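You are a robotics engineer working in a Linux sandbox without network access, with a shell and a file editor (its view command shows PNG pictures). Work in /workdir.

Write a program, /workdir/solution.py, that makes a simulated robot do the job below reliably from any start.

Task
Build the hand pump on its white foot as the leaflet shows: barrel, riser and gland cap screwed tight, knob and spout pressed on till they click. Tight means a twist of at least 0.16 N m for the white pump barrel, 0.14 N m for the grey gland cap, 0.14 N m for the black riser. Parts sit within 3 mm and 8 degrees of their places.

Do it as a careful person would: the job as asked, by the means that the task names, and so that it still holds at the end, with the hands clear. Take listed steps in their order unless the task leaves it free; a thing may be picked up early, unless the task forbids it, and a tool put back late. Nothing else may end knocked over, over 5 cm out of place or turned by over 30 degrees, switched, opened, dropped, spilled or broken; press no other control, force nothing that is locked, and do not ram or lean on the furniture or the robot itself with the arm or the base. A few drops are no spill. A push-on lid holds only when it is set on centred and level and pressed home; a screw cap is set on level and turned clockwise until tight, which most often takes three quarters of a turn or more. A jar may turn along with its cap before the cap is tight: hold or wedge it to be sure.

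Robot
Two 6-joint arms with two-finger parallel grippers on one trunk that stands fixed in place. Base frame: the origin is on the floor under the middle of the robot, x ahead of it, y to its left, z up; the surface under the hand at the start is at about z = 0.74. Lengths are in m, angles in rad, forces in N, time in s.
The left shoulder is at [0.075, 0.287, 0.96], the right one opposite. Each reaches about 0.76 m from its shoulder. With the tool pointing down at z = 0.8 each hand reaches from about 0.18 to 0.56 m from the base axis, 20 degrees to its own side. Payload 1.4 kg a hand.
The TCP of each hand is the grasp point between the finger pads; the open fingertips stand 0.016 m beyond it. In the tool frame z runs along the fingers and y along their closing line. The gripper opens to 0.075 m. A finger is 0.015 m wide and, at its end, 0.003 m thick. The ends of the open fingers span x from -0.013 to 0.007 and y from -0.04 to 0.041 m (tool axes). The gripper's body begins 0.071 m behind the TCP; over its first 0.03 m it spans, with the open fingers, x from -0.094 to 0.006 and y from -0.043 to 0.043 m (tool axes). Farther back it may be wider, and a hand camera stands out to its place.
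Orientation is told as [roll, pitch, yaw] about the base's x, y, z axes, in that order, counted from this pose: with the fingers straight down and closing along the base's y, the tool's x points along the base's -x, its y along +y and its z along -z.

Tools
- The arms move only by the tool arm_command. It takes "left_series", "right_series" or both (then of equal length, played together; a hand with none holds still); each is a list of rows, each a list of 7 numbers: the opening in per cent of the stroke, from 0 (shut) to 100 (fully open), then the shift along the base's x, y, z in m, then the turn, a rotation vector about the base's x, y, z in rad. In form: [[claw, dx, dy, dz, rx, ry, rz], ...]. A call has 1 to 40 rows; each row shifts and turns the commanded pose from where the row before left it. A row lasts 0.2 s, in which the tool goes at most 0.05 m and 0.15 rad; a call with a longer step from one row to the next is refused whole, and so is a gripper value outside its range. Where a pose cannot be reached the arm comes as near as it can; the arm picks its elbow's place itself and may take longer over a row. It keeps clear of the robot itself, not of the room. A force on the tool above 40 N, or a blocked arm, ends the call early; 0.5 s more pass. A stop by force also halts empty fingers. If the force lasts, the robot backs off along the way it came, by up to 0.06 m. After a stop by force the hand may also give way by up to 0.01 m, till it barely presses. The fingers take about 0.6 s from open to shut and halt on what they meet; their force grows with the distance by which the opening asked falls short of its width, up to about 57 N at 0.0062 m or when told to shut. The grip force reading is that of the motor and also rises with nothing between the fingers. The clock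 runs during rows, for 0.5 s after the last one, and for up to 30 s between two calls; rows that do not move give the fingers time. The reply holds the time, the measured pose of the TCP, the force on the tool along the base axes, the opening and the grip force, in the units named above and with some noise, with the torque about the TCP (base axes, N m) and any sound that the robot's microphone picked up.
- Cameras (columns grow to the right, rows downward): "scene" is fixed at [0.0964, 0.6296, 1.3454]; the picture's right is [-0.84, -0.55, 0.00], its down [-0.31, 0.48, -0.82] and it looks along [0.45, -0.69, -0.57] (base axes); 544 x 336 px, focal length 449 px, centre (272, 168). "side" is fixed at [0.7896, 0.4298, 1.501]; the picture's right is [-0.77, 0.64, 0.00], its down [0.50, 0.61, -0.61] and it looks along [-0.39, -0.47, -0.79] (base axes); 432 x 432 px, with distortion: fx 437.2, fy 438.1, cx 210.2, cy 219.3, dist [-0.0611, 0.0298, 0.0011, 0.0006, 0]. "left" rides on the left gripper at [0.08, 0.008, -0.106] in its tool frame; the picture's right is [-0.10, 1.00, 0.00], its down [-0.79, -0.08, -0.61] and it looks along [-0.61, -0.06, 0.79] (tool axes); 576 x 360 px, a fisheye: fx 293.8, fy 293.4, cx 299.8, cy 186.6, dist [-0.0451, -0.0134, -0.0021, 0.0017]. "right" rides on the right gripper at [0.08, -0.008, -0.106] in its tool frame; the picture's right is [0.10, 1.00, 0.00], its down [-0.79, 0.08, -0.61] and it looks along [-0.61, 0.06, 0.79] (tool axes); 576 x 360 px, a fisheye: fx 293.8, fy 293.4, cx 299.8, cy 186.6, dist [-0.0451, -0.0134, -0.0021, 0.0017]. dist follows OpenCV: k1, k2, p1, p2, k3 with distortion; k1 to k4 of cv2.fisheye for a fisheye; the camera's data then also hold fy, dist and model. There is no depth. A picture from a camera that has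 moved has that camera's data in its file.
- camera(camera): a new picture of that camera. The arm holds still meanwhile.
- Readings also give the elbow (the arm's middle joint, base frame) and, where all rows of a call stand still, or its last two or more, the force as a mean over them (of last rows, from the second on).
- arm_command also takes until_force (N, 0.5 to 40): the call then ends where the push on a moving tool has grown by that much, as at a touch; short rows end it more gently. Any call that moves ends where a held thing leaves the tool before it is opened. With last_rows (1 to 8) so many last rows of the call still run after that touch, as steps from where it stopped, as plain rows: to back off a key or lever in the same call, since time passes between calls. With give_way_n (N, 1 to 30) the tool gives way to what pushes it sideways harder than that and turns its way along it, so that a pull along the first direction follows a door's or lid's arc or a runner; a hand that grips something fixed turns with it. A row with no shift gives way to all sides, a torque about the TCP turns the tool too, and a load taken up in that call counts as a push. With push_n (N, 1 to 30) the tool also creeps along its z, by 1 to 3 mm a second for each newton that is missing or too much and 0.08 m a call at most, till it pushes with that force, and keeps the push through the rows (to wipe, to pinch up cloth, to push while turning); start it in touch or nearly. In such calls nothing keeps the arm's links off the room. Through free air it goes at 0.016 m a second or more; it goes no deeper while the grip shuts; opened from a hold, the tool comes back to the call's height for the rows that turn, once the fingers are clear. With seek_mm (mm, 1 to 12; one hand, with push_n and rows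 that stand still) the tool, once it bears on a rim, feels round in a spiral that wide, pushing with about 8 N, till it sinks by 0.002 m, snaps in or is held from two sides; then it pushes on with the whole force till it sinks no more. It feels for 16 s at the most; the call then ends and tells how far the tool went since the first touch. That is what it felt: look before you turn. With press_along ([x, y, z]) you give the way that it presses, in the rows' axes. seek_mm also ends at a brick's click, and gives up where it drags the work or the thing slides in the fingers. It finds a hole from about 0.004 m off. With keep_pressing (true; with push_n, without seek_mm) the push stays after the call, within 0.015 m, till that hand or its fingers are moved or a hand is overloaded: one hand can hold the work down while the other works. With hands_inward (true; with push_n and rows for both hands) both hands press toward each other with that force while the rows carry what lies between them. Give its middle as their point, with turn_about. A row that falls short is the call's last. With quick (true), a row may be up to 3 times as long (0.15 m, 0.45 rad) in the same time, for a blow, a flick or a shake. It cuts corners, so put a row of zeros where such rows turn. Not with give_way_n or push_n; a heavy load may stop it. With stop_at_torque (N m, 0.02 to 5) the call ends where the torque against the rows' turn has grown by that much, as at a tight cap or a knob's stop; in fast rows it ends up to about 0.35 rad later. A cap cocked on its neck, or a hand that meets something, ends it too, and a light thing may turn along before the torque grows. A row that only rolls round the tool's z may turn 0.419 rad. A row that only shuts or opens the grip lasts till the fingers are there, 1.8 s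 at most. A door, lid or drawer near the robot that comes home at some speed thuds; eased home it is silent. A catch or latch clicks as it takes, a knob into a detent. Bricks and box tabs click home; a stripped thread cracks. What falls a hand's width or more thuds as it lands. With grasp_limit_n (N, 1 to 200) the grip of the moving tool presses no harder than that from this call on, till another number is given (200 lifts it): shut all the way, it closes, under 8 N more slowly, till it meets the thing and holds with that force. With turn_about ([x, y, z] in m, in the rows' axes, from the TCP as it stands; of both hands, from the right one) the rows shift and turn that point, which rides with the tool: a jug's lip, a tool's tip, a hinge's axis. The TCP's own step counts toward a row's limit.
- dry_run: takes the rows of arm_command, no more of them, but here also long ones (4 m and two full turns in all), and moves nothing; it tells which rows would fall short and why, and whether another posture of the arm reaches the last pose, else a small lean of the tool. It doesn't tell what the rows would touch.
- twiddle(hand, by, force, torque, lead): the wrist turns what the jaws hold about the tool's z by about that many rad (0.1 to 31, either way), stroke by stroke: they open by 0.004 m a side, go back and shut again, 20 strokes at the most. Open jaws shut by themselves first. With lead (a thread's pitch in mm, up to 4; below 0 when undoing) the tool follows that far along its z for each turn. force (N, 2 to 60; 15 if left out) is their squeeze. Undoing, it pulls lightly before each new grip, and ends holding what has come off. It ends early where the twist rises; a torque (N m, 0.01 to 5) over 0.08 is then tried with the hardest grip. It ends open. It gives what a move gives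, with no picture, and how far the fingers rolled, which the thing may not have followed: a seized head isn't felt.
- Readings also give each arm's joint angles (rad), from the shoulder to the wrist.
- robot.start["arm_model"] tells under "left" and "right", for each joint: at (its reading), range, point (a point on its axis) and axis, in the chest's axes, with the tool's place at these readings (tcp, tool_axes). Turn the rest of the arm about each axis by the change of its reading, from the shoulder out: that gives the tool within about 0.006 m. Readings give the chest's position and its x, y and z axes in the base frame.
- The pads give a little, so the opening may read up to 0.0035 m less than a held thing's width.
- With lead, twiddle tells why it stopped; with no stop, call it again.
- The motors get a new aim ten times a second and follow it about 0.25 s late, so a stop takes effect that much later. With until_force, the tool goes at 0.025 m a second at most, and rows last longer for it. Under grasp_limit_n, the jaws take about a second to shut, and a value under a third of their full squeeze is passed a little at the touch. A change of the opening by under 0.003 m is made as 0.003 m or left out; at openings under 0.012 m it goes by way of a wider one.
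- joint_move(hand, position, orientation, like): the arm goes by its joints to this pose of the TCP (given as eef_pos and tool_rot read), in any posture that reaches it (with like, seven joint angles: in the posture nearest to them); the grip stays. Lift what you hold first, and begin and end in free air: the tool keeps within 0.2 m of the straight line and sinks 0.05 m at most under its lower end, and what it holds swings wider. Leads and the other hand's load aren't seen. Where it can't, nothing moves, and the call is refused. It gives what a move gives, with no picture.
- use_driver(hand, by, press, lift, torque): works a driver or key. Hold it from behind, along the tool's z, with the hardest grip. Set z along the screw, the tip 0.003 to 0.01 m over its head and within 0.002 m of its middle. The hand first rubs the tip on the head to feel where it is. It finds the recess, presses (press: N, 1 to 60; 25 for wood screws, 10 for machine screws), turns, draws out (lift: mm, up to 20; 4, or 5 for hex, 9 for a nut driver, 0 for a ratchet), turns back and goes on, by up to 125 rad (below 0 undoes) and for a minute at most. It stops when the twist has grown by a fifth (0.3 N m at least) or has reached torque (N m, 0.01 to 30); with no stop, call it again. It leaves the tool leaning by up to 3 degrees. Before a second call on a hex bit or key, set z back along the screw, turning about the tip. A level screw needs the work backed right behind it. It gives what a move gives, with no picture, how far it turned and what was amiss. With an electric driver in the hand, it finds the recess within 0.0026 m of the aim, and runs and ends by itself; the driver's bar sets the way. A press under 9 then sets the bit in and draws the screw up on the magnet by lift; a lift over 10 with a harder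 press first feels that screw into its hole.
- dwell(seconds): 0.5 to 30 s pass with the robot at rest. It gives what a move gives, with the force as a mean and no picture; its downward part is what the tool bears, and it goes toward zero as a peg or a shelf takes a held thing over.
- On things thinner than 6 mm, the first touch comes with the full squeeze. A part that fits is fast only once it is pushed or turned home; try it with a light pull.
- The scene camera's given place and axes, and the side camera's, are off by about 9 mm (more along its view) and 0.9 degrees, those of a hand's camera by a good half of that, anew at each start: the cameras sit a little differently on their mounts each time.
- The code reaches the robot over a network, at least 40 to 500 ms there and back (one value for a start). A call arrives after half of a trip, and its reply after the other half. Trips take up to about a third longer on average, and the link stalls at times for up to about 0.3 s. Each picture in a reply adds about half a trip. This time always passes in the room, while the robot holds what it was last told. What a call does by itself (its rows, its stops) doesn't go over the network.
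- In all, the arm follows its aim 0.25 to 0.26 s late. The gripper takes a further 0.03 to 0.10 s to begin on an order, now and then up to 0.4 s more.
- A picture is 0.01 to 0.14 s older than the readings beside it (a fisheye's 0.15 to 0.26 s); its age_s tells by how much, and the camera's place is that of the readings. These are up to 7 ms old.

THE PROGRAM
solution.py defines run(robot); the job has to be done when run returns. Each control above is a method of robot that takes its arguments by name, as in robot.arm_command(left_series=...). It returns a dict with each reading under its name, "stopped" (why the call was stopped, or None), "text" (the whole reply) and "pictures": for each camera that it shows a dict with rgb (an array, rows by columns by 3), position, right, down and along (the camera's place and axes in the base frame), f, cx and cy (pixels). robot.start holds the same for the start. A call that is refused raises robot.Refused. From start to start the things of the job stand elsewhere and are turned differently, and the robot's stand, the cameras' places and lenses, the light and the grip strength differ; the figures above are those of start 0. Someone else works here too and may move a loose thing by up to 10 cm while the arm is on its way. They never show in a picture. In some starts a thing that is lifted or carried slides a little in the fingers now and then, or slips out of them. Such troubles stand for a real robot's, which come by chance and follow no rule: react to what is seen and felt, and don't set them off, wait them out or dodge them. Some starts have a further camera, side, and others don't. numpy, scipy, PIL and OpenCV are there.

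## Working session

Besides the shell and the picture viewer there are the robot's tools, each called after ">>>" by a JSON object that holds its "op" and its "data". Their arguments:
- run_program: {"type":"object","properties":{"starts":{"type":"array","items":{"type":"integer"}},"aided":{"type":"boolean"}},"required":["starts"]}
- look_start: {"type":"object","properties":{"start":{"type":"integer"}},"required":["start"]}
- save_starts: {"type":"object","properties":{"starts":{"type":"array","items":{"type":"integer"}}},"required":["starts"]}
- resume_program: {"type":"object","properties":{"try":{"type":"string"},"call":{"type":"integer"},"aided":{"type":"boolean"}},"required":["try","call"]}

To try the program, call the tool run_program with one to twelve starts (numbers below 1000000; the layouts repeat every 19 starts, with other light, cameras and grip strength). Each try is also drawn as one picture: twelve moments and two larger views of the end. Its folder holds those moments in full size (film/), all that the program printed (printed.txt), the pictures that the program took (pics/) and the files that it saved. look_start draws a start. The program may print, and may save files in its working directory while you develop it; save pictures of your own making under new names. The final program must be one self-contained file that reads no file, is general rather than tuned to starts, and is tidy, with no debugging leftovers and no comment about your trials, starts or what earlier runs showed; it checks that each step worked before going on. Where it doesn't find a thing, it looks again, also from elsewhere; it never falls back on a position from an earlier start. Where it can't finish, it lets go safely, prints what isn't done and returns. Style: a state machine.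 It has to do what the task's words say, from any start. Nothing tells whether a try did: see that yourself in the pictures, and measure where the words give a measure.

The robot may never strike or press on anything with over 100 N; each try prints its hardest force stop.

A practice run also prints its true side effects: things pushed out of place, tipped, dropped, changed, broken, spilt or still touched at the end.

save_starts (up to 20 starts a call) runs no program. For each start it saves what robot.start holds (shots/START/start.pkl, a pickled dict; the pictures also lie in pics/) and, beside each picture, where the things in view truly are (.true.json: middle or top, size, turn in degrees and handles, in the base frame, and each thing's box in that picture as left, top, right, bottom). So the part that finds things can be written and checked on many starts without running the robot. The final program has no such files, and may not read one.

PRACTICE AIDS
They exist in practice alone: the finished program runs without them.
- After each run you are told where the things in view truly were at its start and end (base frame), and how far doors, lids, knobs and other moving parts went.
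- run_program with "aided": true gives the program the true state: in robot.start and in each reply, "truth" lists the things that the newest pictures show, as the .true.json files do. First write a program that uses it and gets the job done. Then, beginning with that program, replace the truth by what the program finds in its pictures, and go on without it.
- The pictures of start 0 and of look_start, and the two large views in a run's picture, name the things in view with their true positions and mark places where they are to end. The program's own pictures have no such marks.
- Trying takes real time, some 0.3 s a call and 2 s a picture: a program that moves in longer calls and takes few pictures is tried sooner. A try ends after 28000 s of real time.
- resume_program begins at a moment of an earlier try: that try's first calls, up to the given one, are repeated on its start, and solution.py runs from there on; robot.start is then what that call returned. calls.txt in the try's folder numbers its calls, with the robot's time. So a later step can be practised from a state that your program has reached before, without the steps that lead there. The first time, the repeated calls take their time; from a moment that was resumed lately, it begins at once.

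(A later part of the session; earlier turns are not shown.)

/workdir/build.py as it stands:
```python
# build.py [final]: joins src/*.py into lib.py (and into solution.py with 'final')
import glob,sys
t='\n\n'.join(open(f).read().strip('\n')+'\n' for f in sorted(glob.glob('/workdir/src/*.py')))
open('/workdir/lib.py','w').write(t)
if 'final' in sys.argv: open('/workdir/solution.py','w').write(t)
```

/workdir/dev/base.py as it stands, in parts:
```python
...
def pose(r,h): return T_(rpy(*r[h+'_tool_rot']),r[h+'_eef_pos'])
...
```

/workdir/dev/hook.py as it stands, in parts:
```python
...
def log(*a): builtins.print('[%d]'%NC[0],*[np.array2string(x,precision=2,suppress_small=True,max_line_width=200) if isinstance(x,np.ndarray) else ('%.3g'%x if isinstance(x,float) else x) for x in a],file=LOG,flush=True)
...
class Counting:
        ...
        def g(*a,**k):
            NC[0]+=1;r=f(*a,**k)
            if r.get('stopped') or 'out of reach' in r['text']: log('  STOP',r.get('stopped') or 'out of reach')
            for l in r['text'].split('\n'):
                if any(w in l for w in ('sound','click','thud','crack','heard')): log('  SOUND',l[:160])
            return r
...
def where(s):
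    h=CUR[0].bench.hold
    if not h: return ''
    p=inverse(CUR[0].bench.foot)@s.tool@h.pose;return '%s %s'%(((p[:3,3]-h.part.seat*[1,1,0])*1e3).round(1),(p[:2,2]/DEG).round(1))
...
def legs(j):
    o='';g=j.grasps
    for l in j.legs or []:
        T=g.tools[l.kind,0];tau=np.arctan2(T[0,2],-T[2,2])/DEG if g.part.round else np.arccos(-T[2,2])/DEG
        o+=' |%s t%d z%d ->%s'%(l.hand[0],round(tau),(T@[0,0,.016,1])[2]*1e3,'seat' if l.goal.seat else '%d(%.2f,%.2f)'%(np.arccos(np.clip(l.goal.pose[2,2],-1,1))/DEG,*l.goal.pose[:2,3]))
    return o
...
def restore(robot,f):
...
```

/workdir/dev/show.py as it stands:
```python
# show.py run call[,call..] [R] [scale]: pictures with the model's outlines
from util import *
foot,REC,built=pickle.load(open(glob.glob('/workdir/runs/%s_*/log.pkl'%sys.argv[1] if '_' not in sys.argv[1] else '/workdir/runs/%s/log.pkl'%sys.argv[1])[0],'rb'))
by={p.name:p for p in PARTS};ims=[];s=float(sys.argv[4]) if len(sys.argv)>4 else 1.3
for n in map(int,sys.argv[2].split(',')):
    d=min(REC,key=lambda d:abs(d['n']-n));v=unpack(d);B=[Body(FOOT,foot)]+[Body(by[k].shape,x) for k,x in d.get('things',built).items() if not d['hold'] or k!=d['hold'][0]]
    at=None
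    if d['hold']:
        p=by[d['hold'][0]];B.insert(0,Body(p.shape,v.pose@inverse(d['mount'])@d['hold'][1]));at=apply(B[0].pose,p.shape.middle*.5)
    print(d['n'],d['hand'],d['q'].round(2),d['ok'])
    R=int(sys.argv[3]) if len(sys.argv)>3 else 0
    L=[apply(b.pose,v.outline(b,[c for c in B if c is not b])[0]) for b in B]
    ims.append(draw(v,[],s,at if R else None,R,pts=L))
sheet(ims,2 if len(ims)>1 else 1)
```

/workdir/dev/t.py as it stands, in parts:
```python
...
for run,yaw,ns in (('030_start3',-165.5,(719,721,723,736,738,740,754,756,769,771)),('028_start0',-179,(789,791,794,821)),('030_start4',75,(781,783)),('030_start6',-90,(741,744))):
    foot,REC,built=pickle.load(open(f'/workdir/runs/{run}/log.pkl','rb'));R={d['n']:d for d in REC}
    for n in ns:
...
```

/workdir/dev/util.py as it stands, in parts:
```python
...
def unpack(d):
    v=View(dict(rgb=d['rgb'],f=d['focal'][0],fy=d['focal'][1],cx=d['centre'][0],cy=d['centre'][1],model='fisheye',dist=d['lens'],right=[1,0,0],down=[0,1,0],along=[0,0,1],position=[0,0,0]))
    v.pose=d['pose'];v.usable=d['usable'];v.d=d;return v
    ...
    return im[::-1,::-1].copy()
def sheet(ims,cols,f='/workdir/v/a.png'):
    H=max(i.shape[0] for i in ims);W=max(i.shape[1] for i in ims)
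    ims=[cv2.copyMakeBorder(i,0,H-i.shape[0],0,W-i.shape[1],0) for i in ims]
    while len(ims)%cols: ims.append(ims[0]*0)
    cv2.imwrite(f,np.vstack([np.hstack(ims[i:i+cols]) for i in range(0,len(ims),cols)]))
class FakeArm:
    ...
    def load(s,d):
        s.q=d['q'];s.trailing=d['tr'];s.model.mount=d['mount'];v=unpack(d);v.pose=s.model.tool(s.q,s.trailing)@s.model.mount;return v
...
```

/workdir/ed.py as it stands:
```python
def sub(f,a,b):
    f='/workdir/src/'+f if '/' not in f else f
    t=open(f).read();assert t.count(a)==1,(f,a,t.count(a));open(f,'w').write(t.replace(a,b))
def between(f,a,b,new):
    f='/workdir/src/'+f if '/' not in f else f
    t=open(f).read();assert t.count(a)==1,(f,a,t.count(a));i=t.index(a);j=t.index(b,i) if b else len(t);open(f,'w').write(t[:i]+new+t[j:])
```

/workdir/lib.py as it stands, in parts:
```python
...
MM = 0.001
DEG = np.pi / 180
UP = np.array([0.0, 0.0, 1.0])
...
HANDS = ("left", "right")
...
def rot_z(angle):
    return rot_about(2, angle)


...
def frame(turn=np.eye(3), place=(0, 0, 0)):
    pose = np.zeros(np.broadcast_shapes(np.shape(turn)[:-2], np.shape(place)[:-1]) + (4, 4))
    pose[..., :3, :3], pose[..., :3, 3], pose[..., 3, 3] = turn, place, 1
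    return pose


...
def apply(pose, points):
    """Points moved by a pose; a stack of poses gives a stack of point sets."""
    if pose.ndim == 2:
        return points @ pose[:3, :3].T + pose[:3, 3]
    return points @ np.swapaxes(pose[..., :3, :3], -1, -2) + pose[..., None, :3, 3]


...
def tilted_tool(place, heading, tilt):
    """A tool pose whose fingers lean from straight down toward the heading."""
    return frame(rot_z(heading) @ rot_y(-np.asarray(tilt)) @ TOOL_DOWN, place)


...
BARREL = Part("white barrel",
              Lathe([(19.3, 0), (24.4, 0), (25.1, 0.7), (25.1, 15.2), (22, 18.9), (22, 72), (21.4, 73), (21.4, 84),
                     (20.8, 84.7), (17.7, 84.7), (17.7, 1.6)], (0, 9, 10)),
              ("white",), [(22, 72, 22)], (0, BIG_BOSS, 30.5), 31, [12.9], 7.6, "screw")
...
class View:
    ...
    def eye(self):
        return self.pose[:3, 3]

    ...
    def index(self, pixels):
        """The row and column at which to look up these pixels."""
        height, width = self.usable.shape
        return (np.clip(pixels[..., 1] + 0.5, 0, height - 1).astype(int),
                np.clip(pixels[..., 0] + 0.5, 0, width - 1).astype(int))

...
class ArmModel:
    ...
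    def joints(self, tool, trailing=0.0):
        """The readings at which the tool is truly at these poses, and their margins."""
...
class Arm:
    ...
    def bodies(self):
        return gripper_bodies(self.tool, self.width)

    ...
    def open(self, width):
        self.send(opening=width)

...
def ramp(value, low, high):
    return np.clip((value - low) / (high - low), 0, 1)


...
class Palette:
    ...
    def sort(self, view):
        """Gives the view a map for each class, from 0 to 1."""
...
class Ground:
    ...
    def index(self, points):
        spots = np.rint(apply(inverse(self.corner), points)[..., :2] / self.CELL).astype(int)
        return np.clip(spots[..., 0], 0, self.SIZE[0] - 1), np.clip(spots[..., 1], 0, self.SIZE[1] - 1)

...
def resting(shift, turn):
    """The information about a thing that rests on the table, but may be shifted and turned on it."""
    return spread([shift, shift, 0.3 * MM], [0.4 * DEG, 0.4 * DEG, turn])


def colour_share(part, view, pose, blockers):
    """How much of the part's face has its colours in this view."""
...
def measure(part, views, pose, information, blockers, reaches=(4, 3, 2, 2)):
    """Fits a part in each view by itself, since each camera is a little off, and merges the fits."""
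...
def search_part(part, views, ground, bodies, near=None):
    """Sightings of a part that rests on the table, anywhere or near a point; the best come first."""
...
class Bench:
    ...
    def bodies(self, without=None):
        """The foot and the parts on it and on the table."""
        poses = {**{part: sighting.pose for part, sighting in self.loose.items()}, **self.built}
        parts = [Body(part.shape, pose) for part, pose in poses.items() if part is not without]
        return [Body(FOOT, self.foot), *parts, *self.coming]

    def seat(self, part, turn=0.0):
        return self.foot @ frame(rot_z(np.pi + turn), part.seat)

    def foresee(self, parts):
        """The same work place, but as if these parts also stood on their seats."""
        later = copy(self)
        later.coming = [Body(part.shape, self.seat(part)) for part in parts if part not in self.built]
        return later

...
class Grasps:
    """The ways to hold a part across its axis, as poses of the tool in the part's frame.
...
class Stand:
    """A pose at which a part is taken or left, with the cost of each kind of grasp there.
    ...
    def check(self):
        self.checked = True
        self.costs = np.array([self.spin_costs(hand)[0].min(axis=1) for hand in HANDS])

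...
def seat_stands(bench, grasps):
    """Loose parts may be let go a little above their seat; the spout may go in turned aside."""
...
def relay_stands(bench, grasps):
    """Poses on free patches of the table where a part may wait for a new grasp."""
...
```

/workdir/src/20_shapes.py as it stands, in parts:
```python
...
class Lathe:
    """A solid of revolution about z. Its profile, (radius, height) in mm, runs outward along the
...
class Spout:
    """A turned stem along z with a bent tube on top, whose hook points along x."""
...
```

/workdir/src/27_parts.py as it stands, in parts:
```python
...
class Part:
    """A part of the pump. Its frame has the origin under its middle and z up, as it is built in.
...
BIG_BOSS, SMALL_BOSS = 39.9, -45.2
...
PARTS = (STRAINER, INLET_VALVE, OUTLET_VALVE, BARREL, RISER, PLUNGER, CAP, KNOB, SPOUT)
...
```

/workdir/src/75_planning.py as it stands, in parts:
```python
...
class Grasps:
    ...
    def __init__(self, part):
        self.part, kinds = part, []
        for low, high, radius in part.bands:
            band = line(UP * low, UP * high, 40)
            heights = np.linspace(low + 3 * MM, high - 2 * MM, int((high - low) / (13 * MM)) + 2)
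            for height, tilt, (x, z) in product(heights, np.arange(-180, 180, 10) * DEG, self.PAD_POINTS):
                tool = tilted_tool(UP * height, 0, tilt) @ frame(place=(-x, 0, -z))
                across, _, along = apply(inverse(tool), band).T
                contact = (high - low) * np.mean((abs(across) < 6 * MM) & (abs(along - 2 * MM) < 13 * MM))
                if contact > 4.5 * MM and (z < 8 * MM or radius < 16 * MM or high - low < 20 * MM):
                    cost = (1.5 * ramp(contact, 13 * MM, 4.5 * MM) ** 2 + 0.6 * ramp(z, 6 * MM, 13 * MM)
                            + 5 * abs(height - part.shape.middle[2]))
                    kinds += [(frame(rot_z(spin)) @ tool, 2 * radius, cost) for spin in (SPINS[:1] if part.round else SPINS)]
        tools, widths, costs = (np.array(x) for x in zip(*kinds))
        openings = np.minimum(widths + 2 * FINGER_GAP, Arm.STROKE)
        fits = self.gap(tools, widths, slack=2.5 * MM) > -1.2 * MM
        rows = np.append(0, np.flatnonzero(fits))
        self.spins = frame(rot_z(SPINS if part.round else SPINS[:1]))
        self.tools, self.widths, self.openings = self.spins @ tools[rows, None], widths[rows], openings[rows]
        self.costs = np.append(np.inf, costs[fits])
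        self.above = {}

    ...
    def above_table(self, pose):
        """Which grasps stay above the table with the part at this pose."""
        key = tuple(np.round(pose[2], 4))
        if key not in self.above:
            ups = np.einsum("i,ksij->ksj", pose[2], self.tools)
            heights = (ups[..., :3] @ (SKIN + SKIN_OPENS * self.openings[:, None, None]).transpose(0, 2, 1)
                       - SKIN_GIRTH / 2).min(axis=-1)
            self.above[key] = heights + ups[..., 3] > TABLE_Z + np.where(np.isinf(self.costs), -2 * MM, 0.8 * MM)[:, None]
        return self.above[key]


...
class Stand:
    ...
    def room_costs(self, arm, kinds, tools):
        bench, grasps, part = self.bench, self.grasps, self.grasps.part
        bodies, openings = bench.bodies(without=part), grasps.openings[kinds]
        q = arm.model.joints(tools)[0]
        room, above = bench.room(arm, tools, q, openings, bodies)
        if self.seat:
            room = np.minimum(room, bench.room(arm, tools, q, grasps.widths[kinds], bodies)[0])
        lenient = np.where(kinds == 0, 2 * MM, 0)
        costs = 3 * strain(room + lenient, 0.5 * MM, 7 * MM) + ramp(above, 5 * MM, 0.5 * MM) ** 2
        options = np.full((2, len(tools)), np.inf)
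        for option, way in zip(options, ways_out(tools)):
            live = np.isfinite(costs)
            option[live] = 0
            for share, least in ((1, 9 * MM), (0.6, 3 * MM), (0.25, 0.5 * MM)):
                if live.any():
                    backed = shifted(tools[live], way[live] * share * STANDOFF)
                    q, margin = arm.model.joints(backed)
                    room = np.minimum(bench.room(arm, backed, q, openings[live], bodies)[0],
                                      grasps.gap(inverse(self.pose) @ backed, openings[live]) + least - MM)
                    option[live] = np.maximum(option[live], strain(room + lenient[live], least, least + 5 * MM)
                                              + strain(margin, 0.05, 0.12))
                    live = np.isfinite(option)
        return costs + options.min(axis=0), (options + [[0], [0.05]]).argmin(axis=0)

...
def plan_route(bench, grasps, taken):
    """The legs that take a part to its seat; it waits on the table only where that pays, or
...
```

```bash
cd /workdir && cat > e.py <<'EOF'
from ed import *
between('27_parts.py','SPOUT = Part(','PARTS = (','''SPOUT = Part("spout",
             Spout(Lathe([(0, 0), (5, 0), (5.7, 0.7), (5.7, 16), (9.4, 16), (9.4, 27.6), (5.7, 27.6), (5.7, 65),
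                          (0, 65)], (4, 5)), 5.7, 22.3, 175, 4.3),
             ("metal",), [(37, 65, 6)], (0, SMALL_BOSS, 66.3), 16, [16], 1.5, "click")
''')
EOF
python e.py && python build.py && cat > dev/p5.py <<'EOF'
import os;os.chdir('/tmp')
from hook import *
j=restore(None,'/workdir/runs/'+sys.argv[1]);b=j.bench
np.set_printoptions(precision=2,suppress=True,linewidth=200)
print('foot',b.foot[:2,3])
for name in sys.argv[2:]:
    p=globals()[name];g=Grasps(p)
    if p not in b.loose: print(name,'not known');continue
    later=b.foresee(PARTS[:PARTS.index(p)])
    print(name,apply(b.loose[p].pose,p.shape.middle).round(3),b.loose[p].pose[:3,2],len(g.costs))
    tau=np.arctan2(g.tools[:,0,0,2],-g.tools[:,0,2,2])/DEG
    def T(s): return sorted(set(int(x) for x in tau[np.isfinite(s.costs+g.costs).any(0)].round())) if p.round else ''
    s=Stand(b,g,b.loose[p].pose);print(' start reach',np.isfinite(s.costs).sum(1),s.costs.min(1),T(s));s.check();print(' start room',np.isfinite(s.costs).sum(1),s.costs.min(1),T(s))
    s2=Stand(later,g,b.loose[p].pose);s2.check();print(' later room',np.isfinite(s2.costs).sum(1),s2.costs.min(1),T(s2))
    t=seat_stands(later,g)[0];t.check();print(' seat',np.isfinite(t.costs).sum(1),t.costs.min(1),T(t))
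    R=relay_stands(later,g);print(' relays',len(R),sorted(set((round(r.pose[0,3],1),round(r.pose[1,3],1)) for r in R)).__len__())
    for k,rest in enumerate(p.rests):
        Q=[r for r in R if abs(r.pose[2,2]-rest[2,2])<.01]
        if Q and p.round:
            c=np.min([r.costs for r in Q],axis=(0,1));print('  rest %.0f reach'%(np.arccos(np.clip(rest[2,2],-1,1))/DEG),sorted(set(int(x) for x in tau[np.isfinite(c+g.costs)].round())))
H=b.ground.heights;im=cv2.applyColorMap(np.clip(H*2000,0,255).astype(np.uint8),cv2.COLORMAP_VIRIDIS)
im[b.ground.inside]=(90,90,90)
for B in b.bodies():
    i=b.ground.index(apply(B.pose,np.vstack(B.shape.lumps)));im[i]=(0,0,255)
cv2.imwrite('/workdir/v/a.png',cv2.resize(im[::-1,::-1],None,fx=2,fy=2,interpolation=0))
EOF
ls runs/030_start1/*.ck runs/030_start2/*.ck runs/030_start5/*.ck; python dev/p5.py 030_start1/1.ck INLET_VALVE BARREL; cat src/40_arm.py | head -40
```

```text
runs/030_start1/0.ck
runs/030_start1/1.ck
runs/030_start2/0.ck
runs/030_start2/1.ck
runs/030_start2/2.ck
runs/030_start2/3a.ck
runs/030_start5/0.ck
runs/030_start5/1.ck
runs/030_start5/2.ck
runs/030_start5/3a.ck
foot [0.57 0.13]
INLET_VALVE [ 0.4  -0.14  0.75] [-0. -0. -1.] 430
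 start reach [ 7 17] [0. 0.] [-180, -170, -160, -150, -140, -130, 150, 160, 170]
 start room [ 7 17] [0.58 0.2 ] [-180, -170, -160, -150, -140, -130, 150, 160, 170]
 later room [ 7 17] [0.58 0.2 ] [-180, -170, -160, -150, -140, -130, 150, 160, 170]
 seat [70  8] [0.   0.87] [-50, -40, -30, -20, -10, 20, 30, 40, 50, 60, 70]
 relays 312 18
  rest 0 reach [-40, -30, -20, -10, 0, 10, 20, 30, 40, 50]
  rest 52 reach [-90, -80, -70, -60, -50, -40, -30, -20, -10, 0, 20, 30, 40, 50, 60, 70, 80, 90, 100]
  rest 90 reach [-120, -110, -100, -90, -80, -70, -60, -50, -40, 60, 70, 80, 90, 100, 110, 120, 130, 140]
  rest 180 reach [-180, -170, -160, -150, -140, -130, 150, 160, 170]
BARREL [0.71 0.1  0.76] [-0.46 -0.88 -0.05] 263
 start reach [0 0] [inf inf] []
 start room [0 0] [inf inf] []
 later room [0 0] [inf inf] []
 seat [78 13] [0. 0.] [-60, -50, -40, -30, -20, 30, 40, 50, 60, 70, 80]
 relays 91 16
  rest 0 reach [-60, -50, -40, -30, -20, -10, 0, 10, 20, 30, 40, 50, 60, 70]
  rest 93 reach [-130, -120, -110, -100, -90, -80, -70, -60, -50, -40, 60, 70, 80, 90, 100, 110, 120, 130, 140]
  rest 180 reach [-180, -170, -160, -150, -140, -130, 120, 130, 140, 150, 160, 170]
# ---------------------------------------------------------------------------- the arms' build

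JOINT_LOW = np.array([-2.583, -1.536, 0.035, -1.536, 0.035, -2.059])
JOINT_HIGH = np.array([3.019, 2.059, 3.054, 1.536, 3.107, 2.059])
UPPER_ARM, FOREARM, WRIST_LINK = 0.264, np.hypot(0.245, 0.06), 0.074
FOREARM_CRANK = np.arctan2(0.06, 0.245)
WRIST_TO_TCP = np.array([0.044, 0.0, 0.1663])
WRIST_TO_TOOL = rot_y(np.pi / 2)
STIFFNESS = np.array([80, 80, 80, 10, 10, 10])


def arm_base(hand):
    return np.array([0.06, 0.3 * SIDE[hand], 0.96])


def arm_chain(hand, q):
    """For joint angles q: the tool's pose, and a point and the axis of each joint."""
    side = SIDE[hand]
    swing = rot_z(-side * q[..., 0])
    out, across = swing[..., 0], swing[..., 1]
    pitches = q[..., 1], q[..., 1] + q[..., 2] - FOREARM_CRANK, q[..., 1] + q[..., 2] + q[..., 3]
    points = [arm_base(hand) + 0 * out, arm_base(hand) + 0.02 * out]
    for length, pitch in zip((UPPER_ARM, FOREARM, WRIST_LINK), pitches):
        points.append(points[-1] + length * (np.sin(pitch)[..., None] * out + np.cos(pitch)[..., None] * UP))
    wrist = swing @ rot_y(pitches[2] - np.pi / 2) @ rot_z(side * (q[..., 4] - np.pi / 2))
    turn = wrist @ rot_x(-side * q[..., 5]) @ WRIST_TO_TOOL
    axes = [0 * out - side * UP, across, across, across, side * wrist[..., 2], -side * wrist[..., 0]]
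    return (frame(turn, points[-1] + turn @ WRIST_TO_TCP),
            np.stack(points + points[-1:], axis=-2), np.stack(axes, axis=-2))


def solve_joints(hand, tool):
    """The joint angles for tool poses, and how far they stay from the joints' limits and from a
    stretched elbow; that margin is below zero where a pose is out of reach."""
    side = SIDE[hand]
    wrist = tool[..., :3, 3] - tool[..., :3, :3] @ WRIST_TO_TCP - arm_base(hand)
    swing = np.arctan2(wrist[..., 1], wrist[..., 0])
    turn = rot_z(-swing) @ tool[..., :3, :3] @ WRIST_TO_TOOL.T
    yaw = np.arcsin(np.clip(turn[..., 1, 0], -1, 1))
    pitch = np.pi + wrap(np.arctan2(-turn[..., 2, 0], turn[..., 0, 0]) - np.pi / 2)
```

```bash
cd /workdir && python dev/p5.py 030_start5/3a.ck RISER PLUNGER CAP KNOB; cp v/a.png v/b.png; grep -A6 "CK 3a" runs/030_start5/log.txt; python dev/p5.py 030_start2/3a.ck RISER PLUNGER CAP KNOB;  grep -A6 "CK 3a" runs/030_start2/log.txt; sed -n 160,163p runs/030_start2/calls.txt | cut -c1-300; python -c "
import cv2,numpy as np
cv2.imwrite('v/a.png',cv2.resize(np.hstack([cv2.imread('v/b.png'),cv2.imread('v/a.png')]),None,fx=.75,fy=.75))"
```

```text
foot [ 0.51 -0.02]
RISER [ 0.41 -0.1   0.76] [ 0.98  0.11 -0.13] 543
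 start reach [ 74 106] [0.09 0.01] [-130, 80, 90, 100, 110, 120, 130, 140, 150]
 start room [ 65 100] [0.09 0.01] [-130, 90, 100, 110, 120, 130, 140, 150]
 later room [ 63 100] [0.09 0.01] [-130, 90, 100, 110, 120, 130, 140, 150]
 seat [ 66 204] [0. 0.] [-70, -60, -50, -40, -30, -20, -10, 0, 20, 30, 40, 50, 60, 70, 80]
 relays 148 15
  rest 0 reach [-50, -40, -30, -20, -10, 0, 10, 20, 30, 40, 50, 60]
  rest 99 reach [-130, -120, -110, -100, -90, -80, -70, -60, -50, 60, 70, 80, 90, 100, 110, 120, 130, 140, 150]
  rest 180 reach [-180, -170, -160, -150, -140, -130, -120, 130, 140, 150, 160, 170]
PLUNGER [0.62 0.03 0.78] [ 0.01 -0.    1.  ] 1058
 start reach [89 85] [0. 0.] [40, 50, 60, 70]
 start room [64 43] [0. 0.] [40, 50, 60, 70]
 later room [26 19] [0.   0.79] [40, 50, 60, 70]
 seat [255 231] [0. 0.] [-70, -60, -50, -40, -30, 30, 40, 50, 60, 70, 80, 90]
 relays 120 14
  rest 0 reach [-70, -60, -50, -40, -30, -20, -10, 0, 10, 20, 30, 40, 50, 60, 70]
  rest 100 reach [-130, -120, -110, -100, -90, -80, -70, -60, -50, 70, 80, 90, 100, 110, 120, 130, 140, 150]
  rest 180 reach [-180, -170, -160, -150, -140, -130, 120, 130, 140, 150, 160, 170]
CAP [0.42 0.17 0.75] [-0. -0.  1.] 644
 start reach [66 21] [0. 0.] [-30, -20, -10, 0, 10, 20, 30, 40, 50]
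 start room [66 21] [0. 0.] [-30, -20, -10, 0, 10, 20, 30, 40, 50]
 later room [66 21] [0. 0.] [-30, -20, -10, 0, 10, 20, 30, 40, 50]
 seat [196 171] [0. 0.] [-70, -60, -50, -40, -30, 30, 40, 50, 60, 70, 80, 90]
 relays 160 11
  rest 0 reach [-30, -20, -10, 0, 10, 20, 30, 40, 50]
  rest 90 reach [-130, -120, -110, -100, -90, -80, -70, -60, -50, -40, 50, 60, 70, 80, 90, 100, 110, 120, 130, 140]
  rest 180 reach [-180, -170, -160, -150, -140, -130, 150, 160, 170]
KNOB [0.65 0.21 0.75] [-0.  0.  1.] 430
 start reach [22  0] [ 0. inf] [40, 50]
 start room [22  0] [ 0. inf] [40, 50]
 later room [22  0] [ 0. inf] [40, 50]
 seat [130 110] [0. 0.] [-70, -60, -50, -40, -30, 30, 40, 50, 60, 70, 80, 90]
 relays 312 15
  rest 0 reach [-40, -30, -20, -10, 0, 10, 20, 30, 40, 50]
  rest 57 reach [-90, -80, -70, -60, -50, -40, -30, -20, -10, 20, 30, 40, 50, 60, 70, 80, 90, 100, 110]
  rest 90 reach [-130, -120, -110, -100, -90, -80, -70, -60, -50, -40, 50, 60, 70, 80, 90, 100, 110, 120, 130, 140]
  rest 180 reach [-180, -170, -160, -150, -140, -130, 150, 160, 170]
[132] CK 3a
[138]   hunt spout 0.57 [ 592.05 -326.03  747.83]
[138] APPROACH barrel  |l t-40 z39 ->seat
[141] TROUBLE no grasp takes it to its place
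[141] RECOVER barrel 
[141] TROUBLE no grasp takes it to its place
[141] RECOVER barrel 
foot [ 0.46 -0.15]
RISER [ 0.37 -0.25  0.76] [-0.78 -0.6  -0.15] 543
 start reach [ 5 99] [0.84 0.02] [-130, -120, -110, -100, -90, -80, -70, -60, -50, 110, 120]
 start room [ 5 70] [1.85 0.02] [-110, -100, -90, -80, -70, -60, -50, 110, 120]
 later room [ 5 70] [1.85 0.02] [-110, -100, -90, -80, -70, -60, -50, 110, 120]
 seat [ 66 243] [0. 0.] [-70, -60, -50, -40, -30, -20, -10, 0, 10, 20, 30, 40, 50, 60, 70, 80]
 relays 136 14
  rest 0 reach [-50, -40, -30, -20, -10, 0, 10, 20, 30, 40, 50, 60]
  rest 99 reach [-130, -120, -110, -100, -90, -80, -70, -60, -50, 60, 70, 80, 90, 100, 110, 120, 130, 140, 150]
  rest 180 reach [-180, -170, -160, -150, -140, -130, -120, 130, 140, 150, 160, 170]
PLUNGER [ 0.67 -0.17  0.78] [ 0. -0.  1.] 1058
 start reach [  0 122] [inf  0.] [40, 50, 60, 70]
 start room [  0 122] [inf  0.] [40, 50, 60, 70]
 later room [  0 122] [inf  0.] [40, 50, 60, 70]
 seat [188 435] [0. 0.] [-80, -70, -60, -50, -40, -30, -20, -10, 0, 10, 20, 30, 40, 50, 60, 70, 80, 90, 100]
 relays 130 14
  rest 0 reach [-70, -60, -50, -40, -30, -20, -10, 0, 10, 20, 30, 40, 50, 60, 70]
  rest 100 reach [-130, -120, -110, -100, -90, -80, -70, -60, -50, 70, 80, 90, 100, 110, 120, 130, 140, 150]
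  rest 180 reach [-180, -170, -160, -150, -140, -130, 120, 130, 140, 150, 160, 170]
CAP not known
KNOB [0.65 0.08 0.75] [-0.  0.  1.] 430
 start reach [22  0] [ 0. inf] [40, 50]
 start room [22  0] [ 0. inf] [40, 50]
 later room [22  0] [ 0. inf] [40, 50]
 seat [ 95 199] [0. 0.] [-80, -70, -60, -50, -40, -30, -20, -10, 10, 20, 30, 40, 50, 60, 70, 80, 90, 100]
 relays 302 10
  rest 0 reach [-40, -30, -20, -10, 0, 10, 20, 30, 40, 50]
  rest 57 reach [-90, -80, -70, -60, -50, -40, -30, -20, -10, 20, 30, 40, 50, 60, 70, 80, 90, 100, 110]
  rest 90 reach [-130, -120, -110, -100, -90, -80, -70, -60, -50, -40, 50, 60, 70, 80, 90, 100, 110, 120, 130, 140]
  rest 180 reach [-180, -170, -160, -150, -140, -130, 150, 160, 170]
[130] CK 3a
[161]   STOP out of reach
[162] TROUBLE the arm was stopped on its way
[162] RECOVER barrel 
[162] TROUBLE no grasp takes it to its place
[162] RECOVER barrel 
[162] TROUBLE no grasp takes it to its place
160 435.7 s camera
161 438.9 s arm_command
162 439.9 s joint_move
```

View /workdir/v/a.png

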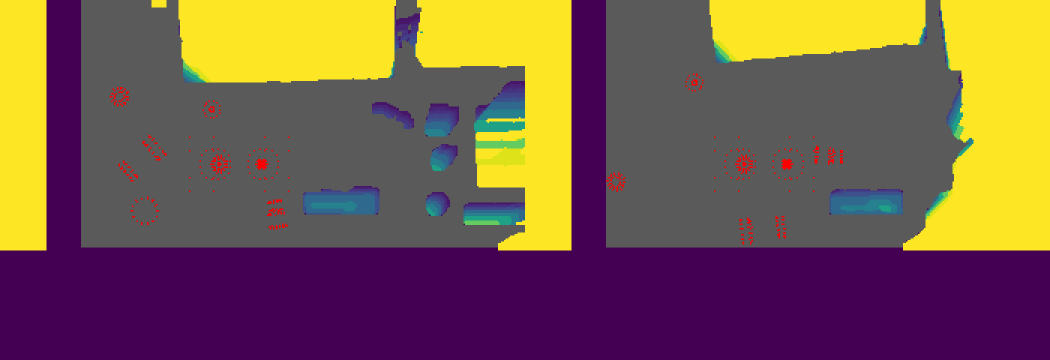

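```bash
cd /workdir && python dev/p5.py 030_start5/3a.ck BARREL | head -5; python dev/p5.py 030_start2/3a.ck BARREL | head -5; python dev/show.py 030_start5 141 0 1.5; ls runs/030_start5/
```

```text
foot [ 0.51 -0.02]
BARREL [0.52 0.17 0.76] [-0.64  0.77 -0.04] 263
 start reach [44  0] [0.04  inf] [-100, -90, -80, -70, -60, -50, -40]
 start room [43  0] [0.05  inf] [-90, -80, -70, -60, -50, -40]
 later room [43  0] [0.05  inf] [-90, -80, -70, -60, -50, -40]
foot [ 0.46 -0.15]
BARREL [ 0.37 -0.05  0.76] [-0.65 -0.75 -0.05] 263
 start reach [128  54] [0.17 0.  ] [-130, -120, -110, -100, -90, -80, -70, -60, -50, -40, 60, 70, 80, 90, 100, 110, 120, 130, 140]
 start room [118  37] [0.2  0.01] [-130, -120, -110, -100, -90, -80, -70, -60, 60, 70, 80, 90, 100, 110, 120, 130, 140]
 later room [118  37] [0.2  0.01] [-130, -120, -110, -100, -90, -80, -70, -60, 60, 70, 80, 90, 100, 110, 120, 130, 140]
141 left [ 0.07  0.62  1.88 -0.07  0.95 -0.57] True
0.ck
1.ck
2.ck
3a.ck
calls.txt
film
film.png
lags.pkl
log.pkl
log.txt
pics
printed.txt
solution.py
```

View /workdir/v/a.png

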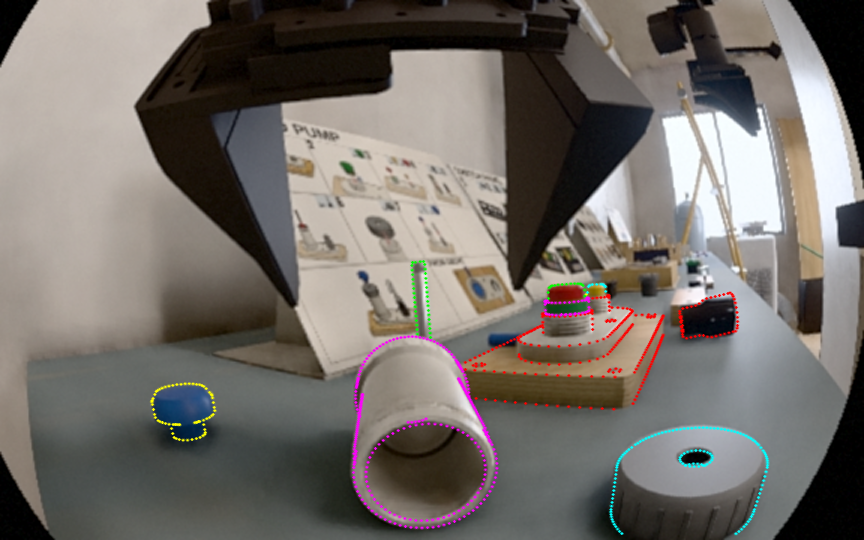

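```bash
cd /workdir && cat dev/util.py | head -40; cat > dev/t.py <<'EOF'
import os;os.chdir('/tmp')
from hook import *
j=restore(None,'/workdir/runs/030_start5/3a.ck');b=j.bench
foot,REC,built=pickle.load(open('/workdir/runs/030_start5/log.pkl','rb'))
d=REC[-1];v=unpack(d);b.palettes['left'].sort(v);v.doubt=d['doubt'];v.blockers=[]
p=BARREL;old=b.loose[p];bodies=b.bodies(without=p)
s=measure(p,[v],old.pose,resting(2*MM,2*DEG),bodies,(7,5,3,2,2));print(s.merit,s.count,apply(s.pose,p.shape.middle),s.pose[:3,2],colour_share(p,v,s.pose,bodies))
for r in search_part(p,[v],b.ground,bodies,apply(old.pose,p.shape.middle))[:4]: print(r.merit,r.count,apply(r.pose,p.shape.middle),r.pose[:3,2])
EOF
python dev/t.py; sed -n 1,187p src/30_vision.py | sed -n 75,187p
```

```text
import sys;sys.path.insert(0,'/workdir')
from lib import *
import pickle,time,glob,os
np.set_printoptions(precision=4,suppress=True,linewidth=170)
def pack(v,a=None,**k):
    d=dict(rgb=v.rgb,usable=v.usable,pose=v.pose,focal=v.focal,centre=v.centre,lens=v.lens,**k)
    if a: d.update(hand=a.hand,q=a.q,tr=a.trailing,mount=a.model.mount,width=a.width,tool=a.tool)
    return d
def unpack(d):
    v=View(dict(rgb=d['rgb'],f=d['focal'][0],fy=d['focal'][1],cx=d['centre'][0],cy=d['centre'][1],model='fisheye',dist=d['lens'],right=[1,0,0],down=[0,1,0],along=[0,0,1],position=[0,0,0]))
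    v.pose=d['pose'];v.usable=d['usable'];v.d=d;return v
def draw(v,bodies,s=2,at=None,R=70,blockers=(),pts=()):
    im=cv2.resize((255*(v.rgb[...,::-1]/255.)**.75).astype(np.uint8),None,fx=s,fy=s,interpolation=cv2.INTER_CUBIC)
    L=[apply(b.pose,v.outline(b,blockers)[0]) for b in bodies]+list(pts)
    for P,c in zip(L,[(0,0,255),(0,255,255),(255,0,255),(0,255,0),(255,255,0)]*9):
        for u in (v.project(P)+.5)*s-.5: cv2.circle(im,(int(u[0]*16),int(u[1]*16)),13,c,-1,cv2.LINE_AA,4)
    if at is not None:
        u=np.rint(v.project(np.array(at))*s).astype(int);r=int(R*s);u=np.clip(u,0,[im.shape[1],im.shape[0]]);im=cv2.copyMakeBorder(im,r,r,r,r,0)[u[1]:u[1]+2*r,u[0]:u[0]+2*r]
    return im[::-1,::-1].copy()
def sheet(ims,cols,f='/workdir/v/a.png'):
    H=max(i.shape[0] for i in ims);W=max(i.shape[1] for i in ims)
    ims=[cv2.copyMakeBorder(i,0,H-i.shape[0],0,W-i.shape[1],0) for i in ims]
    while len(ims)%cols: ims.append(ims[0]*0)
    cv2.imwrite(f,np.vstack([np.hstack(ims[i:i+cols]) for i in range(0,len(ims),cols)]))
class FakeArm:
    def __init__(s,h): s.hand=h;s.model=ArmModel(h)
    def load(s,d):
        s.q=d['q'];s.trailing=d['tr'];s.model.mount=d['mount'];v=unpack(d);v.pose=s.model.tool(s.q,s.trailing)@s.model.mount;return v
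def plot(series,w=430,h=280,title=''):
    im=np.full((h,w,3),255,np.uint8);S=[np.asarray(s,float) for s in series];S=[s if s.ndim==2 else np.c_[np.arange(len(s)),s] for s in S]
    al=np.vstack(S);lo,hi=al.min(0),al.max(0)+1e-9;f=lambda p:np.rint(np.c_[35+(p[:,0]-lo[0])/(hi[0]-lo[0])*(w-40),h-15-(p[:,1]-lo[1])/(hi[1]-lo[1])*(h-25)]).astype(np.int32)
    for ax in (0,1):
        st=10**np.floor(np.log10((hi-lo)[ax]/2));st*=2 if (hi-lo)[ax]/st>10 else 1
        for t in np.arange(np.ceil(lo[ax]/st)*st,hi[ax],st):
            p=np.array([lo,hi]);p[:,ax]=t;u=f(p);cv2.line(im,tuple(u[0]),tuple(u[1]),(220,220,220));cv2.putText(im,'%g'%round(t,6),(0,u[0,1]+4) if ax else (u[0,0]-8,h-2),0,.35,(0,0,0))
    for s,c in zip(S,[(200,0,0),(0,0,220),(0,150,0),(150,0,150),(0,140,200),(0,0,0)]*3):
        u=f(s);cv2.polylines(im,[u],False,c,1,cv2.LINE_AA)
        for p in u:cv2.circle(im,tuple(p),1,c,-1)
    cv2.putText(im,title,(40,12),0,.4,(0,0,0));return im
0.4050916842944553 273 [0.5217 0.1724 0.7639] [-0.638   0.7692 -0.0355] 0.3050709939148073
0.5256683663225095 117 [0.6766 0.0635 0.7823] [ 0.0002 -0.0005  1.    ]
0.5218323726590407 124 [0.6431 0.094  0.7823] [-0.0012 -0.0007 -1.    ]
0.5192029223351589 214 [0.5486 0.1403 0.7824] [-0.0057 -0.0031 -1.    ]
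0.5152863347172012 165 [0.5734 0.1044 0.7824] [0.002  0.0024 1.    ]
            for lump in body.shape.lumps:
                placed = apply(body.pose, lump)
                placed = placed[unit(placed - self.eye) @ self.pose[:3, 2] > 0.2]
                if len(placed):
                    cv2.fillConvexPoly(mask, cv2.convexHull(np.rint(self.project(placed)).astype(np.int32)), 1)
        return cv2.dilate(mask, np.ones((2 * grow + 1,) * 2, np.uint8)) > 0

    def outline(self, body, blockers=(), pixels_apart=3.0):
        """The edges of a body that show in this picture, in the body's frame."""
        eye = apply(inverse(body.pose), self.eye)
        points, tangents = body.shape.edges(eye, pixels_apart * norm(eye - body.shape.middle) / self.focal[0])
        placed = apply(body.pose, points)
        shown = self.shows(placed, blockers)
        shown[shown] = ~body.hides(placed[shown], self.eye, -0.3 * MM)
        return points[shown], tangents[shown]

    def normals(self, points, tangents):
        pixels = self.project(points)
        along = unit(1e4 * (self.project(points + 1e-4 * tangents) - pixels))
        return pixels, along[..., ::-1] * [1, -1]

    def find_edges(self, pixels, normals, reach):
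        """Along each normal: the offsets at which the picture has an edge, and how clear each is."""
        offsets = np.arange(-reach - 0.5, reach + 0.6, 0.5)
        grid = pixels[:, None] + offsets[:, None] * normals[:, None]
        gx, gy = (sample(slope, grid, cv2.INTER_CUBIC) for slope in (self.slope_x, self.slope_y))
        nx, ny = normals[:, None, None, 0], normals[:, None, None, 1]
        across, along = norm(gx * nx + gy * ny), norm(gx * ny - gy * nx)
        a, b, c = across[:, :-2], across[:, 1:-1], across[:, 2:]
        peak = (b > a) & (b >= c)
        offsets = offsets[1:-1] + 0.25 * peak * (a - c) / np.minimum(a - 2 * b + c, -1e-6)
        clear = (peak * np.maximum(b - 1.5 * along[:, 1:-1], 0)) ** 2
        return offsets, clear / (clear + 36) * (0.3 + 0.7 * b / (across.max(axis=1, keepdims=True) + 1e-6))

    def edge_strength(self, pixels, normals):
        """A quick, blurred measure of whether the picture has such edges, for wide searches."""
        if self.strokes is None:
            layers = []
            for nx, ny, _ in circle(8, 0, np.pi):
                clear = np.maximum(norm(self.slope_x * nx + self.slope_y * ny)
                                   - 1.5 * norm(self.slope_x * ny - self.slope_y * nx), 0)
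                layers.append(cv2.GaussianBlur((clear / (clear + 8)).astype(np.float32), (0, 0), 1.3))
            self.strokes = np.array(layers, np.float16) * self.usable
        layer = np.floor(np.arctan2(normals[..., 1], normals[..., 0]) / np.pi * 8).astype(int) % 8
        return self.strokes[(layer, *self.index(pixels))].astype(np.float32)


@dataclass
class Fit:
    """A fitted pose. Support is the share of the outline that the pictures bear out, count the
    length of that outline in samples, and information the weight that they give to each nudge."""
    pose: np.ndarray
    support: float = 0.0
    count: int = 0
    information: np.ndarray = None


def spread(shift, turn, axes=np.eye(3)):
    """The information matrix of a pose that may be off by so much along and about the axes."""
    matrix = np.zeros((6, 6))
    matrix[:3, :3] = axes / np.square(shift) @ axes.T
    matrix[3:, 3:] = axes / np.square(turn) @ axes.T
    return matrix


def fit_pose(shape, views, pose, prior, reaches=(5, 3, 2, 2), blockers=(), expected=None, pivot=None):
    """Moves a shape till its outline lies on the edges in the views.

    The prior tells how firmly it is held to the expected pose, for turns about the pivot; the
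    reaches tell how many pixels to search in each round."""
    expected = pose if expected is None else expected
    lever = frame(place=shape.middle if pivot is None else apply(inverse(expected), pivot))
    result = Fit(pose)
    for reach in reaches:
        found = []
        for view in views:
            points, tangents = view.outline(Body(shape, pose), blockers)
            if len(points):
                pixels, normals = view.normals(apply(pose, points), tangents @ pose[:3, :3].T)
                found.append((view, points, pixels, normals, *view.find_edges(pixels, normals, reach)))
        if sum(len(item[1]) for item in found) < 8:
            return Fit(pose)
        for _ in range(3):
            rows, misses, weights = [], [], []
            for view, points, pixels, normals, offsets, clarity in found:
                placed = apply(pose, points)
                seen = view.project(placed + 1e-5 * np.eye(4, 3)[:, None])
                slope = 1e5 * np.sum((seen[:3] - seen[3]) * normals, axis=2).T
                miss = offsets - np.sum((seen[3] - pixels) * normals, axis=1)[:, None]
                belief = clarity * np.exp(-0.5 * (2.5 * miss / reach) ** 2)
                total = belief.sum(axis=1)
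                rows.append(np.hstack([slope, np.cross(placed - (pose @ lever)[:3, 3], slope)]))
                misses.append(np.sum(belief * miss, axis=1) / (total + 1e-9))
                weights.append(total / (total + 0.15))
            rows, misses, weights = (np.concatenate(x) for x in (rows, misses, weights))
            weighted = rows.T * weights / (reach / 2) ** 2
            step = np.linalg.solve(weighted @ rows + prior,
                                   weighted @ misses - prior @ difference(pose @ lever, expected @ lever))
            pose = nudged(pose @ lever, step) @ inverse(lever)
        result = Fit(pose, weights.mean(), len(weights), weighted @ rows)
    return result


def outline_scores(shape, views, pose, others, blockers=()):
    """How well the outline at the pose would match the views if moved to each of the other poses."""
    total, count = np.zeros(len(others)), 0
    for view in views:
        points, tangents = view.outline(Body(shape, pose), blockers, pixels_apart=4.0)
        if len(points):
            _, normals = view.normals(apply(pose, points), tangents @ pose[:3, :3].T)
            total += view.edge_strength(view.project(apply(others, points)), normals).sum(axis=1)
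            count += len(points)
    return total / max(count, 1)
```

```bash
cd /workdir && cat > dev/t.py <<'EOF'
import os;os.chdir('/tmp')
from hook import *
j=restore(None,'/workdir/runs/'+sys.argv[1]);b=j.bench
p=globals()[sys.argv[2]];P=b.loose[p].pose;bodies=b.bodies(without=p);low,high,r=p.bands[0]
print(P.round(3))
for hand in HANDS:
  arm=b.arms[hand]
  for psi in (0,10,20,30,-10,-20,-30):
    T=[];K=[]
    for h,tau,sp,z in product(np.linspace(low+3*MM,high-2*MM,4),np.arange(-150,151,5),np.arange(0,360,5),(0,6,10)):
        if abs(tau)<30: continue
        K.append((h*1e3,tau,sp,z))
    K=np.array(K)
    T=P@frame(rot_z(K[:,2]*DEG))@tilted_tool(UP*K[:,:1]*MM,0*K[:,1],K[:,1]*DEG)@frame(np.eye(3)+0*K[:,:1,None],-UP*K[:,3:]*MM)
    c=apply(P,UP*K[:,:1]*MM);R=rot_z(psi*DEG);T2=T.copy();T2[:,:3,:3]=R@T[:,:3,:3];T2[:,:3,3]=(T[:,:3,3]-c)@R.T+c
    q,m=arm.model.joints(T2);ok=m>.04
    if not ok.any(): print(hand,psi,'none',m.max());continue
    T2,K,q,m=T2[ok],K[ok],q[ok],m[ok]
    w=2*r/np.cos(psi*DEG)+.015*abs(np.tan(psi*DEG))+.008
    room,ab=b.room(arm,T2,q,np.full(len(q),w),bodies)
    sc=np.minimum(np.minimum(room,ab)*20,m-.04);i=np.argsort(-sc)[:2]
    for k in i: print(hand,psi,ok.sum(),K[k].round(),'m %.2f room %.1f ab %.1f tilt %.0f'%(m[k],room[k]*1e3,ab[k]*1e3,np.arccos(-T2[k,2,2])/DEG),q[k].round(2))
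EOF
python dev/t.py 030_start1/1.ck BARREL
```

```text
[[ 0.022  0.885 -0.465  0.728]
 [ 0.041 -0.465 -0.884  0.142]
 [-0.999 -0.    -0.047  0.766]
 [ 0.     0.     0.     1.   ]]
left 0 3688 [ 25. 100.  45.  10.] m 0.09 room 5.0 ab 0.4 tilt 45 [ 0.24  1.43  0.62  0.37  1.26 -1.78]
left 0 3688 [70. 95. 40. 10.] m 0.04 room 4.1 ab 0.1 tilt 40 [ 0.35  1.45  0.54  0.49  1.43 -1.71]
left 10 3638 [25. 95. 45. 10.] m 0.09 room 0.9 ab -0.4 tilt 45 [ 0.31  1.43  0.63  0.31  1.51 -1.61]
left 10 3638 [25. 90. 45. 10.] m 0.06 room 1.7 ab -0.6 tilt 45 [ 0.33  1.46  0.58  0.33  1.62 -1.59]
left 20 3686 [ 25. -95. 225.  10.] m 0.05 room 9.2 ab -2.1 tilt 45 [0.19 1.47 0.55 0.37 1.55 1.58]
left 20 3686 [ 25. -90. 225.  10.] m 0.07 room 8.8 ab -2.3 tilt 45 [0.22 1.44 0.6  0.35 1.65 1.6 ]
left 30 3712 [ 25. -95. 225.  10.] m 0.11 room 5.9 ab -4.7 tilt 45 [0.23 1.41 0.66 0.32 1.7  1.73]
left 30 3712 [ 70. -95. 220.  10.] m 0.04 room -0.9 ab -4.8 tilt 40 [0.3  1.45 0.54 0.5  1.73 1.8 ]
left -10 3703 [ 25. -60. 220.  10.] m 0.07 room 9.9 ab -1.0 tilt 50 [0.27 1.43 0.6  0.29 1.85 1.23]
left -10 3703 [ 25. -55. 220.  10.] m 0.11 room 5.1 ab -1.2 tilt 53 [0.3  1.41 0.67 0.22 1.95 1.24]
left -20 3623 [ 25. -50. 215.  10.] m 0.09 room -1.4 ab -1.2 tilt 53 [0.29 1.43 0.63 0.24 1.92 1.08]
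left -20 3623 [ 40. -55. 215.  10.] m 0.05 room 2.8 ab -1.8 tilt 50 [0.29 1.45 0.56 0.33 1.85 1.09]
left -30 3071 [ 55. -50. 210.  10.] m 0.07 room -1.8 ab -2.4 tilt 51 [0.32 1.43 0.58 0.3  1.85 0.94]
left -30 3071 [ 70. -50. 210.  10.] m 0.09 room -0.8 ab -3.2 tilt 51 [0.35 1.41 0.63 0.28 1.87 0.96]
right 0 none 0.02575206448408085
right 10 none 0.03770052319707784
right 20 none 0.039706987927481285
right 30 1 [ 70. -50. 250.  10.] m 0.04 room -27.4 ab -22.7 tilt 77 [ 0.52  1.69  0.53 -0.39  1.32 -1.27]
right -10 none 0.001368199653144886
right -20 none -0.02250000000000002
right -30 none -0.05220672996723583
```

```bash
cd /workdir && cat > e.py <<'EOF'
from ed import *
f='75_planning.py'
sub(f,'''                if contact > 4.5 * MM and (z < 8 * MM or radius < 16 * MM or high - low < 20 * MM):
                    cost = (1.5 * ramp(contact, 13 * MM, 4.5 * MM) ** 2 + 0.6 * ramp(z, 6 * MM, 13 * MM)
                            + 5 * abs(height - part.shape.middle[2]))
''','''                bulky = radius > 16 * MM and high - low > 20 * MM
                if contact > 4.5 * MM and not (bulky and z > 11 * MM):
                    cost = (1.5 * ramp(contact, 13 * MM, 4.5 * MM) ** 2 + (0.6 + 4 * bulky) * ramp(z, 6 * MM, 13 * MM)
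                            + 5 * abs(height - part.shape.middle[2]))
''')
sub(f,"np.where(np.isinf(self.costs), -2 * MM, 0.8 * MM)[:, None]","np.where(np.isinf(self.costs), -4 * MM, -1.5 * MM)[:, None]")
sub(f,"+ ramp(above, 5 * MM, 0.5 * MM) ** 2\n","+ ramp(above, 5 * MM, 0.5 * MM) ** 2 + 4 * ramp(above, 0.8 * MM, -1.5 * MM)\n")
EOF
python e.py; python build.py; cat > dev/p6.py <<'EOF'
# p6.py ck parts...: routes
import os;os.chdir('/tmp')
from hook import *
j=restore(None,'/workdir/runs/'+sys.argv[1]);b=j.bench
for p in [globals()[n] for n in sys.argv[2:]] or j.todo:
    if p not in b.loose: print(p.name,'not known');continue
    t=time.time();g=j.grasps=Grasps(p);s=Stand(b,g,b.loose[p].pose);s.check()
    j.legs,v=plan_route(b,g,s.costs+g.costs);print(p.name,len(g.costs),'%.1f'%v,legs(j),'%.0fs'%(time.time()-t))
    b.built[p]=b.seat(p);del b.loose[p]
EOF
python dev/p6.py 030_start1/1.ck
```

```text
red inlet valve 430 inf  1s
yellow outlet valve 433 1.6  |l t40 z17 ->seat 1s
white barrel 397 16.9  |l t100 z26 ->93(0.49,0.43) |l t80 z57 ->seat 2s
black riser 651 5.6  |r t70 z39 ->seat 2s
plunger 1058 0.1  |l t40 z48 ->seat 3s
grey gland cap 644 0.7  |l t40 z6 ->seat 1s
blue knob 430 0.5  |l t40 z11 ->seat 2s
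spout 13596 5.9  |l t110 z44 ->93(0.42,0.28) |l t90 z50 ->seat 13s
```

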